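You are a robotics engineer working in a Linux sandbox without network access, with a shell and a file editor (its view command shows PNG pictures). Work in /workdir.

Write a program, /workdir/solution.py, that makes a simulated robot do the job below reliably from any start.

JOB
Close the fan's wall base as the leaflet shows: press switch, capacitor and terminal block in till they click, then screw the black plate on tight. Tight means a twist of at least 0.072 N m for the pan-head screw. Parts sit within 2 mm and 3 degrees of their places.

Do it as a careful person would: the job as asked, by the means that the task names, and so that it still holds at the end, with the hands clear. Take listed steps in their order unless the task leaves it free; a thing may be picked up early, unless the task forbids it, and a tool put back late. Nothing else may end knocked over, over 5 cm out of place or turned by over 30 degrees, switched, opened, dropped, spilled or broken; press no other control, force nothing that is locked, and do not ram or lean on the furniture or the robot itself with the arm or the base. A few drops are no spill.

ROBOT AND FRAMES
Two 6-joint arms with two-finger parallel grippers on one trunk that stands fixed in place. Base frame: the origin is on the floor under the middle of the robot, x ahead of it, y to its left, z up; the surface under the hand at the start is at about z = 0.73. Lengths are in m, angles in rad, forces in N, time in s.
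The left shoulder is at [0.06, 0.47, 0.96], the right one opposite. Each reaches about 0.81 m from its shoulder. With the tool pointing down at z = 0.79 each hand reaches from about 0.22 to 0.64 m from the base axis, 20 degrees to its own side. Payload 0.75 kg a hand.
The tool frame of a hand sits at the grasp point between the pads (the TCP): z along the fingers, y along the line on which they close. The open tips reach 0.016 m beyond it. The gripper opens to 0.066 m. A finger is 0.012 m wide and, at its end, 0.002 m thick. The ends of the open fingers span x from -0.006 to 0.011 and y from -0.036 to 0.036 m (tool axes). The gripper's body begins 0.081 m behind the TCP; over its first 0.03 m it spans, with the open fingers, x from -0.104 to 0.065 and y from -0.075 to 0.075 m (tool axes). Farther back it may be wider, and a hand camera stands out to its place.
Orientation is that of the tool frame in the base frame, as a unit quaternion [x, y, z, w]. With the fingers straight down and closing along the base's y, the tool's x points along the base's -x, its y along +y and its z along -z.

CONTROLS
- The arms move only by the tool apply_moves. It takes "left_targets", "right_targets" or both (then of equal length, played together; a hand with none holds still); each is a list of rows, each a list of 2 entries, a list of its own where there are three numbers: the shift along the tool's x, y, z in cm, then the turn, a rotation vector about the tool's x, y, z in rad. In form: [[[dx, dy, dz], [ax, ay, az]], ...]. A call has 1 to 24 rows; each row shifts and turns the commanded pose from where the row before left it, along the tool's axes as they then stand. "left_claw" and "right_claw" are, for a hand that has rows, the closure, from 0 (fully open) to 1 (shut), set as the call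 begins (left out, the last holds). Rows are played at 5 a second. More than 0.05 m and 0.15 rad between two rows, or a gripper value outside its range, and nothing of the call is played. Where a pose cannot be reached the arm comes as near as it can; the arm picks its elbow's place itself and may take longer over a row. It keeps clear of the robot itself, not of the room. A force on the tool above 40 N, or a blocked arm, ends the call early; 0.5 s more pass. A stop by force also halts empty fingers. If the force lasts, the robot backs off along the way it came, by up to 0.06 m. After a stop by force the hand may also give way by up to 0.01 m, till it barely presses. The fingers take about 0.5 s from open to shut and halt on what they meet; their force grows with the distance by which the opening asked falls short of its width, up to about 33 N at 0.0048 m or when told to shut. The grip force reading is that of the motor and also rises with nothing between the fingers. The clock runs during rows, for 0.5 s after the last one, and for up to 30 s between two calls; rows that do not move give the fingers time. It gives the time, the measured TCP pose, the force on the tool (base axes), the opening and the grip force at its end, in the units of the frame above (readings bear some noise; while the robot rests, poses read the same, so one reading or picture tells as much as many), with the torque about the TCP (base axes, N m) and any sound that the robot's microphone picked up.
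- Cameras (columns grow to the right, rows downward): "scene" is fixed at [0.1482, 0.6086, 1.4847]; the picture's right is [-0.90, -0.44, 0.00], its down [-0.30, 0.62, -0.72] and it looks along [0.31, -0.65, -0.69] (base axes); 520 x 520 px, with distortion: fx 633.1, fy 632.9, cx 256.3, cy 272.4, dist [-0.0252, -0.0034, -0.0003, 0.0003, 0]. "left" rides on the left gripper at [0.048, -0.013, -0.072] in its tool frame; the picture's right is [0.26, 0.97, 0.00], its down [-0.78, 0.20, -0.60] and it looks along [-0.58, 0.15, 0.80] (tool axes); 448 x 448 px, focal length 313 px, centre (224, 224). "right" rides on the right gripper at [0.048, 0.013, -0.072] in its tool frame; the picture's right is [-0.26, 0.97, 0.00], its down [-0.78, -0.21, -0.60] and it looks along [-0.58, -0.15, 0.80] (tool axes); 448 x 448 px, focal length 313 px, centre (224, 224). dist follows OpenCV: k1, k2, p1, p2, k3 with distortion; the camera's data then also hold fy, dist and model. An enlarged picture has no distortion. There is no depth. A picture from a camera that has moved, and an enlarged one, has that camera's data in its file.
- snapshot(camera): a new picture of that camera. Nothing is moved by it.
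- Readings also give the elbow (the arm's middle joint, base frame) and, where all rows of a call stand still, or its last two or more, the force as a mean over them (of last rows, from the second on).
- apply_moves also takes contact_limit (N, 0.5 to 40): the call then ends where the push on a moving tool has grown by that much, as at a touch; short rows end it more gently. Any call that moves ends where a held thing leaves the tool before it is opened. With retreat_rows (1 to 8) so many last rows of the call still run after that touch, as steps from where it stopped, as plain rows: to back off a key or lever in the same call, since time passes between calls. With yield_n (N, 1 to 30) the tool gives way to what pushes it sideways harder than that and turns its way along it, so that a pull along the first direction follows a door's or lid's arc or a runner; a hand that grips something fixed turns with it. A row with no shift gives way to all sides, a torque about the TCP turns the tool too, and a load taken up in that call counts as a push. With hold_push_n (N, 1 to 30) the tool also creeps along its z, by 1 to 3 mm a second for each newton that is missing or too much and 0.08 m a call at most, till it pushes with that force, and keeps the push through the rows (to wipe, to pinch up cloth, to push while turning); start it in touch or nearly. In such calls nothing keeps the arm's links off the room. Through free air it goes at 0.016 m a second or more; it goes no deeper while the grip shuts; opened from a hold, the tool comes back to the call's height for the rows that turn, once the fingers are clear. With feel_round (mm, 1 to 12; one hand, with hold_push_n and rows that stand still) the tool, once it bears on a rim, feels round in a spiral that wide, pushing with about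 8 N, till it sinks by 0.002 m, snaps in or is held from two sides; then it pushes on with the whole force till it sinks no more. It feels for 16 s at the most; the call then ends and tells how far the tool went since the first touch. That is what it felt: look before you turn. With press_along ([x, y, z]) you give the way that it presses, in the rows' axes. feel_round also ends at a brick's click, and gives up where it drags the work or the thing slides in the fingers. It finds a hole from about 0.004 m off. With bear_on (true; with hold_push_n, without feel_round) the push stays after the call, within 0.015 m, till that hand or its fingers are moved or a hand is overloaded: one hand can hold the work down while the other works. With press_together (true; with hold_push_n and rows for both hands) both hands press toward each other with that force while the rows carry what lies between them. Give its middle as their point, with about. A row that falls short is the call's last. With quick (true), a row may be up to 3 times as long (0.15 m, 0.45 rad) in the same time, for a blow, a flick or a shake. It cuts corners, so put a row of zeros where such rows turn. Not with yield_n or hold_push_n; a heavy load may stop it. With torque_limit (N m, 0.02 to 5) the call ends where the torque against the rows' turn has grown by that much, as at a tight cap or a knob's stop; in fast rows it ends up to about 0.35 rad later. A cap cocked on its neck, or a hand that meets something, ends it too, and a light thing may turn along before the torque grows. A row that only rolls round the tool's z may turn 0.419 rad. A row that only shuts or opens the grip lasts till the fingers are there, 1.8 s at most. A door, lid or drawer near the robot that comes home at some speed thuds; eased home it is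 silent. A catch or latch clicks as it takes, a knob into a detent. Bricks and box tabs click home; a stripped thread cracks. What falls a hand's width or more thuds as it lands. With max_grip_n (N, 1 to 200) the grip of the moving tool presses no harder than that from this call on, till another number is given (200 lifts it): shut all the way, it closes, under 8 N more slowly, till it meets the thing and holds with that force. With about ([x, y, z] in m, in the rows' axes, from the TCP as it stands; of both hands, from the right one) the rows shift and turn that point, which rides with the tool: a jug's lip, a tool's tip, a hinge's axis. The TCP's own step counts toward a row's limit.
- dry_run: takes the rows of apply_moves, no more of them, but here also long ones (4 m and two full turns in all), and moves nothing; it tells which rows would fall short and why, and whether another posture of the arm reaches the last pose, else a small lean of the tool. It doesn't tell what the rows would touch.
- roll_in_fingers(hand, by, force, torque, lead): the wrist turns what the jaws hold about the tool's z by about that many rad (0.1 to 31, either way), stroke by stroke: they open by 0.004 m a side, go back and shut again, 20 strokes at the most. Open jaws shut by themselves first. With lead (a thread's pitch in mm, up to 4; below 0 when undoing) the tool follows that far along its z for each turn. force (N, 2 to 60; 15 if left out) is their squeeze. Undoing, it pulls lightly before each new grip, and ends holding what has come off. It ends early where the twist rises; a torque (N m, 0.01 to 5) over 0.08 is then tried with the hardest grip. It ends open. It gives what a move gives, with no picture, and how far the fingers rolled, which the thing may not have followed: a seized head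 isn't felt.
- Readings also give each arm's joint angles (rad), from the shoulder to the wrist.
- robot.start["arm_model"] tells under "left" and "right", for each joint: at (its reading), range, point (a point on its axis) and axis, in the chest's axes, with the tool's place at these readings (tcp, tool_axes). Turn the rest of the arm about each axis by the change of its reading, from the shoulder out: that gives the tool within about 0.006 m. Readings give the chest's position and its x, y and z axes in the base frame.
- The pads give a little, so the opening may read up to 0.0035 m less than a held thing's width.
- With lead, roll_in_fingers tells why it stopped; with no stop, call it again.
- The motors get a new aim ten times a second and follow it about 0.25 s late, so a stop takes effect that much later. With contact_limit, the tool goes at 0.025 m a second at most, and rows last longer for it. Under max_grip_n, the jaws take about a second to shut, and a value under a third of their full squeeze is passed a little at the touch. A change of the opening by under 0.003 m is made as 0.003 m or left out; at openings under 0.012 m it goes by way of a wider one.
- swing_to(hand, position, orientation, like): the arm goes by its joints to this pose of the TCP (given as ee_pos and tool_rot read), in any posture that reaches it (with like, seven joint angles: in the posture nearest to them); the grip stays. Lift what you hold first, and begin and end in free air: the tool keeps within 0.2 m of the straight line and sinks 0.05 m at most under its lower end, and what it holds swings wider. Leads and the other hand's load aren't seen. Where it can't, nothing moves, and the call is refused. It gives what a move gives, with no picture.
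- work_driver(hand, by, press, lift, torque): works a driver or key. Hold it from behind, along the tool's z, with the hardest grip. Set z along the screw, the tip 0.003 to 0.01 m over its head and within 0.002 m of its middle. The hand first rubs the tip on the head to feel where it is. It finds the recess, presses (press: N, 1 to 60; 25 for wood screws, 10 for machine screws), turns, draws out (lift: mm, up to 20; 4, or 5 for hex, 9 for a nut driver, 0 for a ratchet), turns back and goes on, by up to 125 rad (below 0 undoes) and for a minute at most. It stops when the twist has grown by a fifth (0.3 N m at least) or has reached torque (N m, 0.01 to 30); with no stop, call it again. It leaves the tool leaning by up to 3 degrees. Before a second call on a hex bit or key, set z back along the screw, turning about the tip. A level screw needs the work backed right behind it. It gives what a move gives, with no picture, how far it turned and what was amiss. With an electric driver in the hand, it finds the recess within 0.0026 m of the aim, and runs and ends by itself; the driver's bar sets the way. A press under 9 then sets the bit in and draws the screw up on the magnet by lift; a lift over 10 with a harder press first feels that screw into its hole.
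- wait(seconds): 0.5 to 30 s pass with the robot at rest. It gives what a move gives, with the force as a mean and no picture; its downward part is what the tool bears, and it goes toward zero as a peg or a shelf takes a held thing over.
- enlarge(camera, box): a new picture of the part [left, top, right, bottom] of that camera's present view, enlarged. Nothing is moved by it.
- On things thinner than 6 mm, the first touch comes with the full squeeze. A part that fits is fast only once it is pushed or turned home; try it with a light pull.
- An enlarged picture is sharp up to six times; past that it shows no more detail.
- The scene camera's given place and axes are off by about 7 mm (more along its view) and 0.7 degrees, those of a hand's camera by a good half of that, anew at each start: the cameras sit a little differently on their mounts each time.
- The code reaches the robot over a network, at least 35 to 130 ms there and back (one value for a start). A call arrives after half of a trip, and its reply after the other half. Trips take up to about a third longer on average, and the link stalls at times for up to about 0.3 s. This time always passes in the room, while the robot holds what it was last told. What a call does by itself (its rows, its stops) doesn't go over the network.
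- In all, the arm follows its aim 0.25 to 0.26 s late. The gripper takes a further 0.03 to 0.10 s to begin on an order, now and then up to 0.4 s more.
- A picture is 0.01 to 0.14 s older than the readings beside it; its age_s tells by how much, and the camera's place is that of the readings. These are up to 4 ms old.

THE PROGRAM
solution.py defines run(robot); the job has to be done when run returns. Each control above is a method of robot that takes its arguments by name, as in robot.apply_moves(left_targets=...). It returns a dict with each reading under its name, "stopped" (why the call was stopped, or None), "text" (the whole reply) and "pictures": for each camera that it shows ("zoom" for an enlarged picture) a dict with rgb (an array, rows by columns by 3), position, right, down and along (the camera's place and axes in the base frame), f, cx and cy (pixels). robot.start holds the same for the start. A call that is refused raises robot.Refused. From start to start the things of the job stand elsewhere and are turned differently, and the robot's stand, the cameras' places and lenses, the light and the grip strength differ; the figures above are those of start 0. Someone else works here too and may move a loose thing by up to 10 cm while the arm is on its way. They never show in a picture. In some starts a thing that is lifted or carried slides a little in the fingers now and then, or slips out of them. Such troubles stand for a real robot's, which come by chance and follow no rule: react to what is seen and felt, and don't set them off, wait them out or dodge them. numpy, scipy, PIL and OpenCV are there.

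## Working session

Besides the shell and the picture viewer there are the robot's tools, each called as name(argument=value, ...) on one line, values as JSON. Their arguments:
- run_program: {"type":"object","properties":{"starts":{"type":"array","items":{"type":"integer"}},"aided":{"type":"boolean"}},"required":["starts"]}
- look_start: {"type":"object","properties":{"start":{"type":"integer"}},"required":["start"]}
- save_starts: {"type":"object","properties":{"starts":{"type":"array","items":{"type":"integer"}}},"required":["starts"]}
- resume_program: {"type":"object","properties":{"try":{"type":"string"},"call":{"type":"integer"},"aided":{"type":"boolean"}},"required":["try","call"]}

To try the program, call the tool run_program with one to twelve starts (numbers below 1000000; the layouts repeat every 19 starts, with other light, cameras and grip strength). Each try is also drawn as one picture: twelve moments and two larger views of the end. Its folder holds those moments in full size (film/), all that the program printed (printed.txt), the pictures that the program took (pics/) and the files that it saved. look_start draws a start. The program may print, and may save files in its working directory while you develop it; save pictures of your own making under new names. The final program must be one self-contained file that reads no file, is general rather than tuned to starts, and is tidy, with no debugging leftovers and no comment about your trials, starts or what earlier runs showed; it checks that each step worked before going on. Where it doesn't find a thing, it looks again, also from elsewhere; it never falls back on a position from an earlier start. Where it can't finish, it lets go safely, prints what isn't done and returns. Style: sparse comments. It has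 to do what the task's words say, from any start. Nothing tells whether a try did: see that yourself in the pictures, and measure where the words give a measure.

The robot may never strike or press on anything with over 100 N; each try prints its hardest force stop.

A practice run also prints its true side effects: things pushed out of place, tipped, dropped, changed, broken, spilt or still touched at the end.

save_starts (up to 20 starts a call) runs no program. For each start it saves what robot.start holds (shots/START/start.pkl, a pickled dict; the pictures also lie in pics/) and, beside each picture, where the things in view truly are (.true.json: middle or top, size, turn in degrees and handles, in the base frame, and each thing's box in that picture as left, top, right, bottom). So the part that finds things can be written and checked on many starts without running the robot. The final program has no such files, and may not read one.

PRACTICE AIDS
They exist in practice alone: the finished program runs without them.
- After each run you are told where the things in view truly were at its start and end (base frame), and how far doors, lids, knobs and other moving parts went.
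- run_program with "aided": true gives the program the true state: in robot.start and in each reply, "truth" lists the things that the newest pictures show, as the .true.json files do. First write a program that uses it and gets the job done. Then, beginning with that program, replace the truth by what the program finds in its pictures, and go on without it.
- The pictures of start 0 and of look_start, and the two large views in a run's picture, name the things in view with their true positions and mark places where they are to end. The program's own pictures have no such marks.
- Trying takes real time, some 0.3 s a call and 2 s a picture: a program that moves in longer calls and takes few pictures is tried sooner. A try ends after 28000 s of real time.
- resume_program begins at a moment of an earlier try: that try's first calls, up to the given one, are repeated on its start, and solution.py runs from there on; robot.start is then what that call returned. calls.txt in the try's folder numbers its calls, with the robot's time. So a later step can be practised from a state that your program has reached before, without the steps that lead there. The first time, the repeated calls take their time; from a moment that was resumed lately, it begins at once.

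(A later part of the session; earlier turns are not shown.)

```bash
cd /workdir; cat lib/g_bench.py; cat lib/i_screws.py
```

```text
# What lies where

class Bench:
    """Knows the things on the table, and looks for them."""

    def __init__(self, robot):
        self.robot, self.rig = robot, Rig(robot)
        self.home = None
        self.loose, self.fitted = [], []
        self.plate, self.closed = None, False
        self.lost, self.refuted = None, []

    def chart(self, without=None):
        """Redraw the map of heights from what is known."""
        rig, world = self.rig, World()
        home = rig.board if self.home is None else self.home
        places = [carry(inv(home), thing.place) / MM for thing in self.loose]
        foot = max([120] + [min(x + 25, 150) for x, y, _ in places if y < 250])
        for z in range(20, 290, 20):
            world.add(carry(home, box((foot + 0.33 * (z - 20), 400), (-300, 240), (z,))))
        for ys, (x, z) in itertools.product(((290, 540), (-560, -270)), ((0, 20), (15, 45), (35, 65))):
            world.add(carry(home, box((max(foot, 140) + x, 400), ys, (z,))))
        for corners in FIXTURES:
            world.add(carry(rig.board, corners))
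        for corners in INSIDE + (LID if self.closed else []):
            world.add(carry(rig.housing, corners))
        world.add(carry(rig.housing, pear(1.5, RIM)[:, :3]), wall=4)
        world.ground = world.heights.copy()
        for corners in self.solids([thing for thing in self.loose if thing is not without]):
            world.add(corners)
        if self.plate is not None:
            for corners in LID:
                world.add(carry(self.plate, corners), up=self.plate[:3, 2])
        rig.world = world.finish()

    def solids(self, loose):
        return ([carry(self.rig.housing, corners) for thing in self.fitted for corners in thing.solids()]
                + [corners for thing in loose for corners in thing.solids()])

    def housing_edges(self, view, T):
        if self.closed:
            return CLOSED_EDGES
        return [("light", open_housing_edges(len(self.fitted)))]

    def view_housing(self, arm, distance, **wishes):
        middle = carry(self.rig.housing, Z * 0.05)
        shot = self.rig.look(arm, middle, distance, **wishes)
        shot.whole()
        shot.zoom(middle, 0.12)
        seen = self.rig.register(shot, self.housing_edges)
        if seen and arm.white.min() == 1:
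            view = shot.views[-1]
            uv = view.project(carry(self.rig.housing, box((-32, -26, 26, 32), range(-30, 70, 5), (21,))))
            colour = np.median(sample(view.rgb, uv[view.shows(uv)]), axis=0)
            arm.white = colour / colour.mean()
            log("white", arm.white, colour)  # dbg
        self.chart()
        return seen

    def find_housing(self, arm, looks=1):
        """Measure the housing's place anew, from farther off each time that it is not where it was."""
        sides = Z, (-0.5, -0.5 * arm.sign, 1), (-0.4, 0.3 * arm.sign, 1)
        misses = 0
        self.rig.unsettle(3 * MM, 0.015, MM)
        for side in sides * 3:
            if self.view_housing(arm, 0.24 + 0.02 * misses, side=side):
                looks -= 1
                if looks <= 0:
                    return
            else:
                misses, looks = misses + 1, 2
                self.rig.unsettle(0.012 * misses, 0.05 * misses, MM)
        raise Trouble("the housing is nowhere to be seen")

    def glance(self, arm):
        """Correct the housing's place from where a hand stands, past what it holds. Tells if it was seen."""
        shot = Shot(self.rig, arm)
        view = shot.whole()
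        if arm.held is not None:
            view.hidden |= view.mask([carry(shot.tool, arm.held)], 6)
        self.rig.unsettle(MM, 0.005, 0.5 * MM)
        keep(self.rig, shot, "glance")  # dbg
        return self.rig.register(shot, self.housing_edges)

    def has_fitted(self, kind):
        return any(thing.kind is kind for thing in self.fitted)

    def is_fastened(self, place):
        """Whether a place lies over a screw that is already in."""
        place = carry(inv(self.rig.housing), place)
        return place[2] > 0.05 and any(norm((thing.place - place)[:2]) < 7 * MM for thing in self.fitted if thing.kind is SCREW)

    def first(self, kind):
        return next((thing for thing in self.loose if thing.kind is kind), None)

    def notice(self, shot, kind, anywhere):
        """Add the things of a kind that a shot newly shows; unless they may be anywhere, off the housing only."""
        rig, view = self.rig, shot.views[0]
        plainer = [thing for thing in self.loose if thing.kind in PLAINEST_FIRST[:PLAINEST_FIRST.index(kind) + 1]]
        solids = [carry(rig.board, corners) for corners in DRIVER + HOLES] + self.solids(plainer)
        ignored = [drum(3, (PLATE_TOP,), *boss) for boss in BOSSES] if anywhere else [SHELL]
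        solids += [carry(rig.housing, corners) for corners in ignored]
        scale = view.f / (view.pose[2, 3] - TABLE)
        x, y, _ = view.on_level(np.dstack(np.meshgrid(*[range(view.size)] * 2)), TABLE + 0.01).transpose(2, 0, 1)
        beyond = (x < 0.2) | (x > self.home[0, 3] + 0.27) | (y > max(self.home[1, 3] + 0.57, rig.board[1, 3] + 0.43))
        covered = view.mask(solids, 2 * MM * scale) | beyond
        for uv in kind.hints(view, scale, covered):
            ray = np.vstack([view.on_level(uv, TABLE + z * MM + 0.5 * kind.reach) for z in range(62 if anywhere else 19, -1, -1)])
            place = ray[np.argmax(ray[:, 2] - 0.5 * kind.reach < rig.world.level(ray, rig.world.ground) + MM)]
            if view.coloured([place + box(*[(-0.35, 0.35)] * 3) * kind.reach / MM], *kind.hue) < 0.25:
                continue
            zoom, window = shot.zoom(place, 1.8 * kind.size), max(0.6 * kind.reach, 9 * MM)
            shot.views.remove(zoom)
            pose, share = kind.search([zoom], place, (window, window, 0))
            shown, likeness = zoom.shows(zoom.project(carry(pose, kind.corners))).mean(), kind.likeness(zoom, pose)
            log("notice", kind.name, place * 1000, "share %.2f shown %.2f likeness %.2f" % (share, shown, likeness), near_truth(pose))  # dbg
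            earlier = plainer + [thing for thing in self.refuted if thing.kind is kind]
            known = self.is_fastened(pose[:3, 3]) or any(thing.covers(pose[:3, 3]) for thing in earlier)
            if share > 0.6 and shown > 0.8 and likeness > 1 and not known:
                plainer.append(Thing(kind, pose, share * min(likeness, 1.5)))
                self.loose = [thing for thing in self.loose if not plainer[-1].covers(thing.place)] + plainer[-1:]
                DBG.append((plainer[-1], zoom))  # dbg

    def survey(self, done):
        """Look over the table from place after place, first where a thing was lost, till done(looks) holds."""
        rig, old = self.rig, list(self.loose)
        spots = [carry(rig.board, (0, y, 0.015)) for y in (0.19, 0.33)]
        spots += [np.array([x, self.home[1, 3] + y, 0.745]) for x in (self.home[0, 3] + 0.09, 0.28) for y in (0.2, 0.34)]
        spots += [carry(rig.board, (x, y, 0.015)) for y in (0.26, 0.1, 0.4, -0.06) for x in (0.11, -0.11)]
        if self.lost is not None:
            near = np.r_[self.lost[:2], min(rig.world.level(self.lost), TABLE + 0.06) + 0.01]
            spots += [carry(rig.housing, (0, y, 0.04)) for y in (0.06, -0.06)]
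            spots = [near] + sorted(spots, key=lambda spot: norm(spot - near))
        for looks, (side, spot) in enumerate(itertools.product((Z, (-0.4, 0.4, 1), (0.2, -0.5, 1)), spots)):
            if done(looks):
                break
            if looks == len(spots):
                self.refuted = []
            try:
                shot = rig.look(rig.left, spot, 0.25, side=side)
            except OutOfReach:
                continue
            shot.whole()
            rig.register(shot, board_edges, BOARD)
            self.chart()
            for kind in PLAINEST_FIRST:
                if kind is SCREW or not any(thing.kind is kind and thing.plain > 1.25 for thing in self.loose + self.fitted):
                    self.notice(shot, kind, self.lost is not None and self.closed == (kind is SCREW))
            keep(rig, shot, "survey")  # dbg
        self.loose.sort(key=lambda thing: 0 if thing in old else -thing.plain)
        self.chart()

    def mislay(self, kind, place):
        """Note that a thing may have come to lie under a place, to be looked for there first."""
        self.lost = np.r_[place[:2], min(self.rig.world.level(place, self.rig.world.ground) + 0.4 * kind.reach, place[2])]
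        self.loose = [thing for thing in self.loose if thing.plain or norm(thing.place - self.lost) > 0.01]
        self.loose.insert(0, Thing(kind, frame(self.lost), plain=0))

    def recover(self, place):
        """Look for a lost thing about the place where it was lost."""
        old, self.lost = set(self.loose), place
        self.survey(lambda looks: set(self.loose) - old or looks >= 4)

    def locate(self, thing):
        """Measure a thing's pose from several sides. Tells whether it is still there."""
        rig, kind, pose, views, sights = self.rig, thing.kind, thing.pose, [], []
        self.chart(thing)
        for i in range(5):
            side = (Z, (-0.7, 0.4, 1), (-0.4, -0.7, 1), 0.6 * Z + pose[:3, 0], 0.6 * Z - pose[:3, 0])[i]
            shot = rig.look(rig.left, thing.place, 0.16, side=side, avoid=sights)
            views.append(shot.zoom(thing.place, 1.3 * kind.size + 0.01))
            keep(rig, shot, "close", kind=kind.name, pose=thing.pose)  # dbg
            sights.append(unit(thing.place - views[-1].pose[:3, 3]))
            if i >= 2:
                pose, share = kind.search(views, thing.place, (0.01, 0.01, 0.012))
                sure, likeness = kind.right_way_up(views, pose)[1], np.median([kind.likeness(view, pose) for view in views])
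                log("locate", kind.name, pose[:3, 3] * 1000, pose[:3, 2], "share %.2f likeness %.2f sure %.2f" % (share, likeness, sure), near_truth(pose))  # dbg
                if share < 0.4 or likeness < 0.7 or self.is_fastened(pose[:3, 3]):
                    break
                if share > 0.55 and sure > 0.25 or i == 4:
                    thing.pose, thing.plain = self.grounded(kind, pose), thing.plain or share
                    self.loose = [other for other in self.loose if other is thing or not thing.covers(other.place)]
                    self.chart(thing)
                    return True
        self.loose.remove(thing)
        self.refuted += [thing] if thing.plain else []
        return False

    def grounded(self, kind, pose):
        """A measured pose, made to rest on what lies under it."""
        world, tilt = self.rig.world, np.cross(kind.at_rest(pose), pose[2, :3])
        around = carry(pose, kind.corners)[:, None] + drum(3, (0,), n=4)
        if norm(tilt) < (22 if np.ptp(world.level(around, world.ground)) < MM else 6) * DEG:
            pose = pose @ turn(tilt)
        corners = carry(pose, kind.corners)
        gaps = corners[:, 2] - world.level(corners, world.ground)
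        gaps = gaps[abs(gaps) < 4 * MM]
        log("grounded", norm(tilt) / DEG, gaps.min() / MM if len(gaps) else None)  # dbg
        return moved(pose, -Z * gaps.min()) if len(gaps) else pose

    def find(self, kind):
        """A loose thing of a kind, freshly measured."""
        for _ in range(8):
            self.survey(lambda _: self.first(kind))
            thing = self.first(kind)
            if thing is None:
                break
            if self.locate(thing):
                return thing
            self.recover(thing.place)
        raise Trouble(f"the {kind.name} is nowhere to be seen")
# The screws: dropped into their holes by the left hand, then turned between the fingertips

TIGHT = 0.072
LEAD = 0.8 * MM / (2 * np.pi)
HEAD_TOP, HEAD_HEIGHT, SCREW_TIP = 8 * MM, 4.2 * MM, -8.2 * MM
STANDING, ENTERED = 4.8 * MM, 4.7 * MM
HOLE_EDGES = [("any", arc(0 * Z, 3, 24))]
RING_EDGES = [("any", np.vstack([arc(8 * Z, 3.6, 32), arc(8 * Z, 2.85, 28)]))]
ROUND_HEAD = 15 * MM
WRIST = 2.85


def screw_at(boss, height):
    """The pose of an upright screw whose head is some way above the plate."""
    return frame(np.array([*boss, PLATE_TOP]) * MM + Z * (height + HEAD_HEIGHT - HEAD_TOP))


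def recess(view, pose):
    """The look of a head's recess, as a unit vector."""
    patch = sample(np.log(view.rgb.mean(2) + 20), overhead(view, carry(pose, Z * HEAD_TOP), 2.6 * MM, 0.1 * MM)[1])
    patch = (blur(patch, 1) - blur(patch, 5))[np.hypot(*np.mgrid[-26:27, -26:27]) < 24]
    return unit(patch - patch.mean())


def fit_ring(view, poses, window, play):
    """The pose, near one of these, that puts the ring on a screw's head where a view shows it; and how well."""
    def edges(view, T):
        return RING_EDGES + [("any", *silhouette(view, T, SCREW.solids[:1], 8))]

    fits, reaches = [], np.array([0.5, 0.4, 0.3, 0.25, 0.2, 0.15]) * MM
    for _, guess in match([view], edges, poses, 0.012, (window, window, 0), 0.2 * MM)[:3]:
        sight = unit(carry(guess, Z * HEAD_TOP) - view.pose[:3, 3])
        fits += [fit(lambda *_: RING_EDGES, [view], moved(guess, sight * d * MM), spread_of(3 * MM, play), reaches)
                 for d in (0, -4, 4)]
    seen, _, share = max(fits, key=lambda result: result[2])
    return seen, share


class Screws:
    def __init__(self, bench, hand):
        self.bench, self.rig, self.hand = bench, bench.rig, hand
        self.tried, self.twists = set(), {}

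    def side_views(self, hole):
        """Views of the held screw, each placed by the hole that it shows, and the tool's pose in them."""
        rig, tool = self.rig, self.rig.left.pose()
        views, sights, good = [], [], []
        across = tool[:3, 1] * np.sign(tool[:3, 1] @ (rig.right.shoulder - hole))
        ahead = unit(tool[:3, 2] * (1, 1, 0))
        for side in (across + 0.7 * Z, across + 1.2 * ahead + Z, ahead + Z, across - 0.6 * ahead + Z):
            try:
                shot = rig.look(rig.right, hole, 0.17, side=side, avoid=sights)
            except OutOfReach:
                continue
            view, now = shot.zoom(hole + Z * 0.009, 0.022), rig.left.pose()
            sights.append(unit(hole - view.pose[:3, 3]))
            view.hide_fingers(now, rig.left.gap, 0)
            view.hidden |= view.mask([carry(now @ self.hand.hold, solid) for solid in SCREW.solids])
            score, guess = match([view], lambda *_: HOLE_EDGES, [frame(hole)], 5 * MM, (5 * MM, 5 * MM, 0), 0.25 * MM)[0]
            reaches = np.array([0.6, 0.4, 0.3, 0.2]) * MM
            seen, _, share = fit(lambda *_: HOLE_EDGES, [view], guess, spread_of(MM, 0.01), reaches, floor=0.01)
            share *= view.shows(view.project(carry(seen, HOLE_EDGES[0][1][:, :3]))).mean() ** 0.5
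            log("hole", shot.arm.side, (seen[:3, 3] - hole) * 1000, sights[-1], "score %.2f share %.2f" % (score, share))  # dbg
            keep_view(view, "hole", carry(seen, HOLE_EDGES[0][1][:, :3]), pose=seen)  # dbg
            if score + share > 0.88 and share > 0.4:
                view.pose, view.hidden = tool @ inv(now) @ moved(view.pose, hole - seen[:3, 3]), 0 * view.hidden
                views.append(view)
                good.append(sights[-1])
            if any(angle(a, b) > 30 * DEG for a in good for b in good):
                break
        if not views:
            raise Trouble("a hole in the plate cannot be seen")
        return views, tool

    def insert(self, boss):
        rig, hand, arm = self.rig, self.hand, self.rig.left
        goal = hand.fetch(SCREW, lambda: [rig.housing @ screw_at(boss, 6 * MM) @ spin for spin in SCREW.spins])
        hole = carry(rig.housing, np.array([*boss, PLATE_TOP]) * MM)
        hand.bring(goal, 19 * MM)
        self.tried.add(boss)
        offset = np.zeros(3)
        for count in range(5):
            rig.settle(arm, hole + offset + Z * 11 * MM, carry(hand.hold, Z * SCREW_TIP), 1.5 * MM, 4)
            views, tool = self.side_views(hole)
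            seen, share = SCREW.search_in_fingers(views, moved(tool @ hand.hold, -offset), tool, spread_of(2 * MM, 0.12))
            [keep_view(view, "side", carry(seen, SCREW.corners), pose=seen) for view in views]  # dbg
            log("side", (carry(seen, Z * SCREW_TIP) - hole) * 1000, "believed", (carry(tool @ hand.hold, Z * SCREW_TIP) - offset - hole) * 1000, seen[:3, 2], "share %.2f" % share)  # dbg
            if share < 0.4:
                raise Trouble("the screw cannot be seen in the fingers")
            offset = carry(tool @ hand.hold, Z * 5 * MM) - carry(seen, Z * 5 * MM)
            hand.hold = inv(tool) @ moved(seen, offset)
            if angle(seen[:3, 2], Z) > 8 * DEG:
                rig.park(rig.right)
                upright = frame(goal[:3, 3], rot(np.cross(seen[:3, 2], Z)) @ seen[:3, :3])
                hand.check_room(upright)
                rig.glide(arm, moved(upright, offset + Z * 19 * MM) @ inv(hand.hold), pace=5 * MM, rest=1)
            elif self.dip(hole + offset, 0.8 * count):
                rig.park(rig.right)
                hand.let_go()
                return
        raise Trouble("the screw does not go into its hole")

    def dip(self, hole, first):
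        """Feel the held screw into a hole, trying round it from a first heading. Tells if it went in; else lifts it again."""
        rig, arm = self.rig, self.rig.left
        tip = carry(self.hand.hold, Z * SCREW_TIP)
        for aside in [0 * Z] + [1.5 * MM * heading(first + a) for a in np.arange(4) * np.pi / 2]:
            if carry(arm.pose(), tip)[2] < hole[2] + MM:
                rig.settle(arm, np.r_[carry(arm.pose(), tip)[:2], hole[2] + 2 * MM], tip, MM, 2, 1)
            rig.lower(arm, hole + aside + Z * 1.8 * MM, tip, 0.5 * MM)
            log("   dip from", (carry(arm.pose(), tip) - hole) * 1000, "aside", aside * 1000)  # dbg
            entry = rig.descend(arm, hole + aside - Z * 2.7 * MM, tip)
            if entry[2] < hole[2] - 1.5 * MM:
                if rig.descend(arm, np.r_[entry[:2], hole[2] - 7.5 * MM], tip)[2] > hole[2] - ENTERED:
                    rig.feel_round(arm, 5, 2 * MM)
                    log("   felt to", (carry(arm.pose(), tip) - hole) * 1000)  # dbg
                    rig.settle(arm, np.r_[(entry + hole + aside)[:2] / 2, carry(arm.pose(), tip)[2]], tip, MM, 3)
                break
        self.hand.check_hold()
        depth = (hole - carry(arm.pose(), tip))[2]
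        log("   dip", (carry(arm.pose(), tip) - hole) * 1000)  # dbg
        keep_view(Shot(rig, rig.right).zoom(hole + Z * 0.008, 0.022), "in")  # dbg
        if depth < ENTERED:
            rig.glide(arm, moved(arm.pose(), Z * (depth + 0.011)), pace=4 * MM, rest=1, free=False)
        return depth >= ENTERED

    def is_in(self, boss):
        """Look from several sides whether a screw stands in a hole; if none does, one may have toppled there."""
        rig, bench, pose = self.rig, self.bench, self.rig.housing @ screw_at(boss, STANDING / 2)
        for side in (Z, (-0.4, 0.3, 1), (0.2, 0.4, 1)):
            rig.look(rig.left, pose[:3, 3], 0.14, side=side)
            if self.find_head(rig.left, pose, 4 * MM):
                bench.loose = [thing for thing in bench.loose if norm((thing.place - pose[:3, 3])[:2]) > 7 * MM]
                bench.chart()
                return True
        bench.mislay(SCREW, pose[:3, 3] + Z * 5 * MM)
        return False

    def clear_round(self, boss):
        """Take away a screw that lies beside the one in a hole."""
        rig, bench, standing = self.rig, self.bench, Thing(SCREW, screw_at(boss, STANDING))
        place = carry(rig.housing, standing.place)
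        rig.park(rig.right)
        bench.fitted.append(standing)
        try:
            bench.recover(place)
            for thing in list(bench.loose):
                if norm(thing.place - place) < 0.025 and thing in bench.loose and bench.locate(thing):
                    self.hand.move_away(thing)
        finally:
            bench.fitted.remove(standing)

    def find_head(self, arm, pose, window=3 * MM):
        """Where to grip a screw that stands or leans in its hole, and the look of its recess; None if it is not seen."""
        view = Shot(self.rig, arm).zoom(carry(pose, Z * HEAD_TOP), 0.012)
        seen, share = fit_ring(view, [pose], window, 0.02)
        if share < 0.82:
            top = frame(Z * HEAD_TOP)
            poses = [pose @ top @ turn(0.3 * heading(a)) @ inv(top) for a in np.arange(12) * np.pi / 6]
            leant, better = fit_ring(view, poses, window, 0.05)
            if better > max(0.8, share + 0.12) and angle(leant[:3, 2], Z) < 24 * DEG:
                seen, share = leant, better
        keep_view(view, "head", carry(seen, RING_EDGES[0][1][:, :3]), pose=seen)  # dbg
        log("head", (seen - pose)[:3, 3] * 1000, "share %.2f lean %.0f" % (share, angle(seen[:3, 2], Z) / DEG))  # dbg
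        return (frame(carry(seen, Z * 2 * MM) - Z * 2 * MM), recess(view, seen)) if share > 0.68 else None

    def roll(self, arm, to, gap, push=0.0):
        """Set the fingers, then roll the wrist alone to an angle that grows clockwise, bearing down meanwhile."""
        idle = arm.aim(arm.q)
        bearing = arm.bearing(arm.q, -Z * push, Z * TIP[2])
        commands = [idle] * (2 if gap else 3) + [bearing] + [np.r_[command[:5], arm.sign * to] for command in (bearing, idle)]
        reply = self.rig.play({arm: commands}, gap=gap)
        arm.lead = np.zeros(6)
        return reply

    def feel(self, arm, by, steps):
        """Roll the wrist slowly on; gives the mean torque against it."""
        torques = []
        for _ in range(steps):
            commands = [arm.command + np.eye(6)[5] * arm.sign * by / steps * k / 3 for k in (1, 2, 3)]
            reply = self.rig.play({arm: commands})
            torques.append(-arm.chain(arm.q)[2][:3, 2] @ reply[arm.side + "_ft_torque"])
        log("   feel", np.array(torques) * 1000)  # dbg
        return np.mean(torques[1:])

    def hover(self, boss):
        """Bring the nearer hand over a head. Gives the arm, and the wrist's angles between which its fingers clear the rim."""
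        rig = self.rig
        pose, outward = rig.housing @ screw_at(boss, STANDING / 2), np.array(boss) - (0, 60.5 if boss[1] > 0 else -84.5)
        tool = frame(carry(pose, Z * 0.002), leaning(yaw_of(rig.housing) + np.arctan2(outward[1], outward[0]), 0))
        arm = min(rig.arms, key=lambda arm: norm(arm.shoulder - tool[:3, 3]))
        inward = arm.sign * (arm.solve(tool) - arm.errors[:6])[5]
        first, last = max(inward - 1.4, -WRIST), min(inward + 1.4, WRIST)
        tool = tool @ turn(Z * ((first + last) / 2 - inward))
        rig.park(rig.other(arm))
        rig.travel(arm, moved(tool, Z * 0.055), gap=ROUND_HEAD)
        rig.glide(arm, moved(tool, Z * (TIP[2] + 0.013)), pace=8 * MM, rest=1)
        return arm, first, last

    def straddle(self, arm, boss, first, last):
        """Lower the fingers round a head. Gives the screw's pose and the plate's level as felt."""
        rig = self.rig
        for to in ((first + last) / 2, first, last):
            self.roll(arm, to, ROUND_HEAD)
            found = self.find_head(arm, rig.housing @ screw_at(boss, STANDING / 2), 6 * MM)
            if found:
                break
        else:
            raise Trouble("a screw's head cannot be seen")
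        self.roll(arm, (first + last) / 2, ROUND_HEAD)
        pose, tips = found[0], Z * TIP[2]
        level = np.r_[pose[:2, 3], TABLE + PLATE_TOP * MM]
        rig.lower(arm, level + Z * 4 * MM, tips)
        rig.lean_on(arm, -Z * 5, tips, arm.joints(moved(arm.pose(), level - carry(arm.pose(), tips))))
        floor = carry(arm.pose(), tips)[2]
        log("floor", arm.side, (floor - level[2]) / MM, "head over it", (pose[2, 3] + HEAD_TOP - HEAD_HEIGHT - floor) / MM, first, last)  # dbg
        rig.lean_on(arm, Z * 0.5, tips)
        if floor > level[2] + 3.8 * MM:
            rig.rise(arm)
            self.clear_round(boss)
            raise Trouble("something kept the fingers off the plate")
        rig.settle(arm, np.r_[pose[:2, 3], floor + 3.5 * MM], tips, height=1)
        pose = (self.find_head(arm, pose, 4 * MM) or found)[0]
        rig.settle(arm, np.r_[pose[:2, 3], floor + 3.5 * MM], tips, 0.8 * MM, height=1)
        return pose, floor

    def tighten(self, boss):
        """Run a screw down stroke by stroke, then turn on till it has held against the hardest grip several times."""
        rig = self.rig
        arm, *span = self.hover(boss)
        idle = self.feel(arm, 0.4, 8)
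        pose, floor = self.straddle(arm, boss, *span)
        middle, sweep = np.mean(span), np.ptp(span)
        origin, before, stalls, unseen, twists = pose, None, 0, 0, []
        height = pose[2, 3] + HEAD_TOP - HEAD_HEIGHT - floor
        for count in range(70):
            strokes = [(0, 2 * WRIST, 1.9), (middle, 0.75 * np.pi, 0.65 if sweep > 2.3 else 9), (middle, 1.14, 0.5)]
            centre, length = next(((c, a) for c, a, least in strokes if height > least * MM and not stalls), (middle, np.pi / 4))
            last = length == np.pi / 4
            self.roll(arm, centre - length / 2, ROUND_HEAD)
            found = self.find_head(arm, pose)
            unseen = 0 if found else unseen + 1
            if unseen > 3:
                raise Trouble("a screw's head cannot be seen")
            pose, look = found or (pose, None)
            if norm((pose - origin)[:2, 3]) > 8 * MM:
                raise Trouble("the housing is being dragged along")
            height = pose[2, 3] + HEAD_TOP - HEAD_HEIGHT - floor
            likeness = 0 if before is None or look is None else before @ look
            stalls += likeness > 0.35 and (last or height < 1.2 * MM)
            log("stroke %.2f height %.2f like %.2f stalls %d" % (length, height / MM, likeness, stalls), (pose - origin)[:2, 3] * 1000, np.array(twists), screw_truth(pose))  # dbg
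            if stalls >= 6 and np.max(twists, initial=0) >= TIGHT or stalls >= 11:
                break
            level = max(height + 0.3 * MM, 2.9 * MM) if length > np.pi else max(height, 0) + 0.7 * MM
            pads = np.array([(2 if last else 0.7) * MM, 0, TIP[2]])
            if rig.settle(arm, np.r_[pose[:2, 3], floor + level], pads, height=1.2) > 2 * MM:
                log("   not there")  # dbg
                rig.reset(arm)
                before = None
                continue
            log("   at", (carry(arm.pose(), Z * TIP[2]) - np.r_[pose[:2, 3], floor]) * 1000)  # dbg
            try:
                if last and stalls:
                    self.roll(arm, centre - length / 2, 0.0)
                    twists.append(self.feel(arm, length, 5) - idle)
                else:
                    self.roll(arm, centre + length / 2, 0.0, min(2.5 + count / 3, 6) * (length > np.pi and height > 3.5 * MM))
            except Trouble as trouble:
                log("stroke:", trouble)  # dbg
                look = None
            log("   grip %.1f" % (arm.gap / MM), (carry(arm.pose(), Z * TIP[2]) - np.r_[pose[:2, 3], floor]) * 1000, "head in tool", carry(inv(arm.pose()), carry(pose, Z * 5 * MM)) * 1000, SPY[0].last.get(arm.side + "_gripper_force"), arm.force)  # dbg
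            if not found and arm.gap < EMPTY:
                raise Trouble("the fingers have lost a screw's head")
            before = look if 6.8 * MM < arm.gap < 9 * MM else None
            height -= length * LEAD
        log("TWIST", arm.side, boss, "idle %.3f" % idle, "after", np.array([(self.roll(arm, middle - np.pi / 8, ROUND_HEAD), self.feel(arm, np.pi / 4, 5))[1] for _ in range(4)]) * 1000, (np.array(twists) + idle) * 1000)  # dbg
        rig.rise(arm)
        if stalls < 6 or height > 2 * MM:
            raise Trouble("a screw does not go home")
        self.twists[boss] = max(twists, default=0.0)
        self.bench.fitted.append(Thing(SCREW, screw_at(boss, 0)))
        self.bench.chart()
        if arm is rig.right:
            rig.park(arm)
```

```bash
cd /workdir; ls runs/068_start109 | head -40; sed -n 385,400p runs/068_start109/out.txt | cut -c1-200; cat lib/e_world.py; cat lib/d_types.py | sed -n 1,171p
```

```text
calls.txt
film
film.png
log.pkl
log00.pkl
log01.pkl
log02.pkl
log03.pkl
log04.pkl
log05.pkl
log06.pkl
log07.pkl
log08.pkl
out.txt
pics
printed.txt
s01.ck
s02.ck
s03.ck
s04.ck
s05.ck
s06.ck
s07.ck
s08.ck
s09.ck
solution.py
=== STEP 8 fastening screw 2 call 828 time 1404.7
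locate screw [558.09 143.19 732.89] [-0.55  0.81  0.21] share 0.67 likeness 1.26 sure inf <screw 11mm tilt 78>
grounded 0.024 -0.909
plan screw direct 0.43 chosen 0.48 here 1.00 last 1.00 lean 8 [0.48 0.28 0.74 1.36 0.   0.  ]
pregrasp [ 0.57  0.17 -0.36] share 0.90
settle 3 off 0.3
alight 2.3 [ 2.18 -1.13  1.17]
settle 1 off 0.5
alight -1.0 [-0.3   0.19 -0.99]
grip 8.0 of 9.0 [ 0.13  0.52 -0.9 ]
bring slack 0.49 ends 0.6 rest 38.7
settle 1 off 0.2
locate screw [480.21 280.06 742.07] [-0.09 -0.95  0.29] share 0.71 likeness 1.37 sure inf <screw 12mm tilt 78>
grounded 4.649 -0.704
plan screw direct 0.96 chosen 0.96 here 1.00 last 1.00 lean 38 None
pregrasp [ 0.12 -0.71  0.  ] share 0.84
# What stands in the way

def hull_points(corners, spacing):
    """Points on the faces of a box."""
    low, high = corners.min(0), corners.max(0)
    grid = np.array(list(itertools.product(*(np.linspace(a, b, 2 + int((b - a) / spacing)) for a, b in zip(low, high)))))
    return grid[(np.isclose(grid, low) | np.isclose(grid, high)).any(1)]


def finger_points(gap):
    """Points on the fingers' ends, and on the rest of them."""
    ends, rest = [], []
    for side in (-1, 1):
        sections = finger_sections(gap, side)
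        rings = np.concatenate([sections, (sections[:, [0, 1, 3, 2]] + sections[:, [1, 3, 2, 0]]) / 2], 1)
        ends += list(np.linspace(rings[0], rings[1], 12))
        rest += list(rings[1:]) + list((rings[1:-1] + rings[2:]) / 2)
    return np.vstack(ends), np.vstack(rest)


GRIPPER = (box((-27, 20), (-75, 75), (-81, -112)), box((-104, -58), (-32, 32), (-90, -135)),
           box((40, 64), (-24, 24), (-70, -92)))
BODY = np.vstack([hull_points(corners, 0.016) for corners in GRIPPER])
BULK = np.vstack([*GRIPPER, box((4,), (-25, 25), (10, -35))])


class World:
    """A map of heights over the table."""

    ORIGIN, CELLS = np.array([0.0, -0.8]), (1600, 1000)

    def __init__(self):
        self.heights = np.full(self.CELLS, TABLE, np.float32)
        self.add(box((0, 185), (-600, 600), (855,)))
        self.ground = self.heights
        self.finish()

    def cells(self, points):
        return (points[..., :2] - self.ORIGIN) / MM

    def add(self, corners, wall=0, up=Z):
        """Raise the map to the top of a convex solid, which faces up, or of a wall of some mm along its outline."""
        uv = self.cells(corners)
        low = np.clip(uv.min(0) - wall - 2, 0, None).astype(int)
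        patch = self.heights[low[1]:max(int(uv[:, 1].max()) + wall + 3, 0), low[0]:max(int(uv[:, 0].max()) + wall + 3, 0)]
        if patch.size:
            mask, hull = np.zeros(patch.shape, np.uint8), cv2.convexHull(np.round((uv - low) * 8).astype(np.int32))
            if wall:
                cv2.polylines(mask, [hull], True, 1, wall - 1, shift=3)
            else:
                cv2.fillConvexPoly(mask, hull, 1, shift=3)
            x, y = (self.ORIGIN[i] + (low[i] + np.arange(patch.shape[1 - i])) * MM for i in (0, 1))
            top = ((corners @ up).max() - up[0] * x - up[1] * y[:, None]) / up[2]
            np.maximum(patch, top, out=patch, where=mask > 0)

    def finish(self):
        self.near, self.wide, self.far = (cv2.dilate(self.heights, np.ones((n, n), np.uint8)) for n in (3, 13, 45))
        return self

    def level(self, points, heights=None):
        uv = np.clip(self.cells(points) + 0.5, 0, np.array(self.CELLS[::-1]) - 1).astype(int)
        return (self.heights if heights is None else heights)[uv[..., 1], uv[..., 0]]

    def above(self, points, wide=False):
        return points[..., 2] - self.level(points, self.wide if wide else self.near)

    def rooms(self, tools, gap):
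        """The height over the map of the fingers' ends, and of the rest of the gripper, at these poses."""
        ends, rest = finger_points(gap)
        return self.above(carry(tools, ends)).min(1), self.above(carry(tools, np.vstack([rest, BODY])), True).min(1)

    def room(self, tools, gap):
        ends, rest = self.rooms(tools, gap)
        return np.minimum(ends, rest - 4 * MM)

    def headroom(self, tool):
        """The height of the fingers, open or shut, over all that stands near them."""
        points = carry(tool, np.vstack([*finger_points(0), *finger_points(WIDEST)]))
        return (points[:, 2] - self.level(points, self.far)).min()

    def hides(self, point, sights):
        """Which sights to a point the map blocks."""
        return (self.above(point - sights[:, None] * np.arange(24, 120, 3)[:, None] * MM, True) < 0).any(1)
BITE = 1.5 * MM


def turn(v):
    return frame(R=rot(v))


def grips_round(axis, across, width, spots):
    """Tool poses that close along an axis with the fingertips at the spots, from all sides; each with its width."""
    return [(frame(spot, rot(axis * a) @ np.c_[np.cross(way * axis, across), way * axis, across]) @ frame(BITE * Z - TIP), width)
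            for spot in spots for way in (1, -1) for a in np.arange(0, 360, 5) * DEG]


class Kind:
    """A sort of small thing. Its frame lies in its middle, z up as it is fitted, y along the housing."""

    def __init__(self, name, solids, tones, pitch):
        self.name, self.solids, self.tones, self.pitch = name, solids, tones, pitch
        self.corners = np.vstack(solids)
        self.size = norm(self.corners).max()

    def set_grips(self, grips):
        self.grips, self.widths = (np.array(column) for column in zip(*grips))
        self.fitting = np.where(abs(self.grips[:, 2, 1]) < 0.5, 1.0, 0.0)

    def edges(self, view, T, spacing=1.5):
        return list(zip(self.tones, silhouette(view, T, self.solids, spacing * self.pitch * view.scale(T[:3, 3]))))

    def refine(self, views, T, spread=spread_of(2 * MM, 0.15), widest=None, sunk=0.0):
        """Fit a pose to the views, but for what lies below the level that the thing is sunk in."""
        def edges(view, T):
            return [(tone, E[carry(T, E[:, :3])[:, 2] > sunk]) for tone, E in self.edges(view, T)]

        return fit(edges, views, T, spread, np.geomspace(widest or 3 * self.pitch, 0.8 * self.pitch, 7))

    def search_in_fingers(self, views, T, tool, spread):
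        """The pose of a held thing that may have slid or turned between the pads, and how well it fits."""
        pivot = moved(tool, tool[:3, :3] @ TIP)
        poses = [pivot @ turn(Y * a) @ inv(pivot) @ T for a in np.array([0, *np.outer(range(7, 60, 7), (1, -1)).ravel()]) * DEG]
        ranked = match(views, self.rough, poses, 1.6 * self.size, np.full(3, 5 * MM), self.pitch)
        T, _, share = max((self.refine(views, pose, spread) for _, pose in ranked[:3]), key=lambda result: result[2])
        return T, share

    def search(self, views, centre, window):
        """The best pose near a place, and how well it meets the views' edges."""
        poses = [moved(T, centre) for T in self.attitudes]
        ranked = match(views, self.rough, poses, 1.15 * self.reach, window, self.pitch)
        fits = [self.refine(views, self.right_way_up(views, T)[0]) for _, T in ranked[:5]]
        T, _, share = max(fits, key=lambda result: result[2])
        return T, share


class Part(Kind):
    give = 0.0

    def __init__(self, name, half, tone, hue, solids, marks, seat, ends, turns=2, clasps=(0, 1, 2)):
        super().__init__(name, solids, [tone] * len(solids), MM)
        self.half, self.hue, self.marks = np.array(half) * MM, hue, marks
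        self.body, self.reach, self.ends = box(*[(-h, h) for h in half]), norm(self.half), ends * MM
        self.seat = frame(np.array([0, seat, SEAT_FLOOR + half[2]]) * MM)
        self.spins = [turn(Z * 2 * np.pi * i / turns) for i in range(turns)]
        sides = [turn(X * np.pi / 2), turn(Y * np.pi / 2)][:4 // turns]
        leans = [np.eye(4)] + [turn(heading(a) * tilt) for tilt in (0.3, 0.6) for a in np.arange(0, 6.2, 0.3 / tilt)]
        self.attitudes = [turn(Z * yaw) @ lean @ rest for rest in [np.eye(4), *sides] for lean in leans
                          for yaw in np.arange(0, 180, 9) * DEG]
        self.rests = [(T, T) for T in sides + [np.eye(4)] * (turns == 2)]
        self.set_grips([grip for i in clasps for grip in grips_round(*np.eye(3)[[i, i - 2]], 2 * self.half[i], self.spots(i))])

    def spots(self, axis):
        room = np.clip(self.half - 6 * MM, 0, 6 * MM) * (np.arange(3) != axis)
        return np.unique(np.vstack([np.diag(room), -np.diag(room), 0 * room]), axis=0)

    def at_rest(self, T):
        k = abs(T[2, :3]).argmax()
        return np.eye(3)[k] * np.sign(T[2, k])

    def hints(self, view, scale, covered):
        """Pixels where it may lie."""
        tones = ("grey", "dark") if self.tones[0] == "dark" else self.tones[:1]
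        return np.vstack([blobs(view, tone, 7 * MM * scale, covered)[:4] for tone in tones])

    def likeness(self, view, T):
        """Above 1 where the inside of its outline has its colour."""
        return view.coloured([carry(T, self.body)], *self.hue) / 0.3

    def rough(self, view, T):
        return [(self.tones[0], *silhouette(view, T, [self.body], 3 * MM * view.scale(T[:3, 3])))]

    def right_way_up(self, views, T):
        """Of a pose and its upturned twin, the one whose marks show more detail; and by how much."""
        scores = []
        for pose in (T, T @ turn(X * np.pi)):
            score = 0.0
            for view in views:
                eye = carry(inv(pose), view.pose[:3, 3])
                for normal, points in self.marks:
                    facing, places = unit(eye - points.mean(0)) @ normal, carry(pose, points)
                    if facing > 0.3:
                        score += facing * np.mean((view.detail(places) - 0.08) * view.shows(view.project(places)))
            scores.append(score)
        return (T if scores[0] > scores[1] else T @ turn(X * np.pi)), abs(scores[0] - scores[1])


class Screw(Kind):
    give, hue = 2 * MM, (0.5, 1.3)

    def __init__(self):
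        head = np.vstack([drum(4.5, (3.8, 6.4)), drum(3.4, (8,))])
        super().__init__("screw", [head, np.vstack([drum(2.35, (3.8, -7.2)), drum(1.75, (-8.2,))])], ["any"] * 2, 0.45 * MM)
        self.reach = self.size
        self.spins = [turn(Z * a) for a in np.arange(0, 360, 15) * DEG]
        self.attitudes = [turn(Z * yaw) @ turn(X * tilt) for tilt in np.array([10, 30, 48, 63, 78, 93, 108, 124, 145, 175]) * DEG
                          for yaw in np.arange(0, 2 * np.pi, 9 * DEG / np.sin(tilt))]
        self.rests = [(turn(X * tilt * DEG), turn(X * 78 * DEG)) for tilt in (78, 100, 120)]
        self.set_grips(grips_round(X, Y, 9 * MM, [Z * 5 * MM]))
        self.fitting *= np.interp(angle(self.grips[:, :3, 2], -Z) / DEG, (40, 45, 50, 55), (1, 0.7, 0.35, 0.15))

    def at_rest(self, T):
        return -Z if T[2, 2] < -0.9 else unit(T[2, :3] * (1, 1, 0)) * np.sin(78 * DEG) + Z * np.cos(78 * DEG)

    def hints(self, view, scale, covered):
        return specks(view, 2.5 * MM * scale, covered)[:8]

    def likeness(self, view, T):
        """Above 1 where the inside of its outline is grey and glitters."""
        points = carry(T, np.outer(np.arange(-6, 7), Z * MM))
        glitter = np.percentile(view.detail(points) * view.shows(view.project(points)), 30)
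        return min(glitter / 0.2, view.coloured([carry(T, corners) for corners in self.solids], *self.hue) / 0.65)

    def rough(self, view, T):
        return self.edges(view, T, 3)

    def right_way_up(self, views, T):
        """The pose, spun so that its x lies level."""
        return T @ turn(Z * np.arctan2(-T[2, 0], T[2, 1])), np.inf


def on_both_faces(x, ys, zs):
    return [(side * X, box((side * x,), ys, zs)) for side in (-1, 1)]


SWITCH = Part("switch", (16.8, 16.8, 9.8), "dark", (0.64, 1.35),
              [box((-16.8, 16.8), (-16.8, 16.8), (-9.8, 9.8)), drum(12, (9.8, 13)), drum(3, (-9.8, -27.5), n=12)],
              [(Z, drum(12.5, (11,), n=16)), *((heading(a), drum(3, (-19, -23, -27), n=4)) for a in np.arange(4) * np.pi / 2)],
              seat=60.5, ends=8.1, turns=4, clasps=(0, 1))
SWITCH.tones[2] = "any"
CAPACITOR = Part("capacitor", (6.9, 17.9, 11.9), "yellow", (0, 0.38), [box((-6.9, 6.9), (-17.9, 17.9), (-11.9, 11.9))],
                 on_both_faces(7, range(-13, 14, 2), (5.5, 7.5)), seat=6, ends=9.7)
TERMINAL = Part("terminal block", (8, 20, 11), "blue", (1.5, 9),
                [box((-8, 8), (-20, 20), (-11, 6)), *(box((-8, 8), (y - 1, y + 1), (6, 11)) for y in (-19, -6.3, 6.3, 19))],
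                [(Z, box((-3, 0, 3), range(-16, 17, 2), (8,))), *on_both_faces(8, range(-16, 17, 2), (6, 7.5))],
                seat=-48, ends=12.6)
SCREW = Screw()
PARTS = SWITCH, CAPACITOR, TERMINAL
PLAINEST_FIRST = CAPACITOR, TERMINAL, SWITCH, SCREW


class Thing:
    def __init__(self, kind, pose, plain=np.inf):
        self.kind, self.pose, self.plain = kind, pose, plain

    @property
    def place(self):
        return self.pose[:3, 3]

    def solids(self):
        return [carry(self.pose, corners) for corners in self.kind.solids]

    def covers(self, place):
        v, corners = carry(inv(self.pose), place), self.kind.corners
        return (v > corners.min(0) - 2 * MM).all() and (v < corners.max(0) + 2 * MM).all()
```

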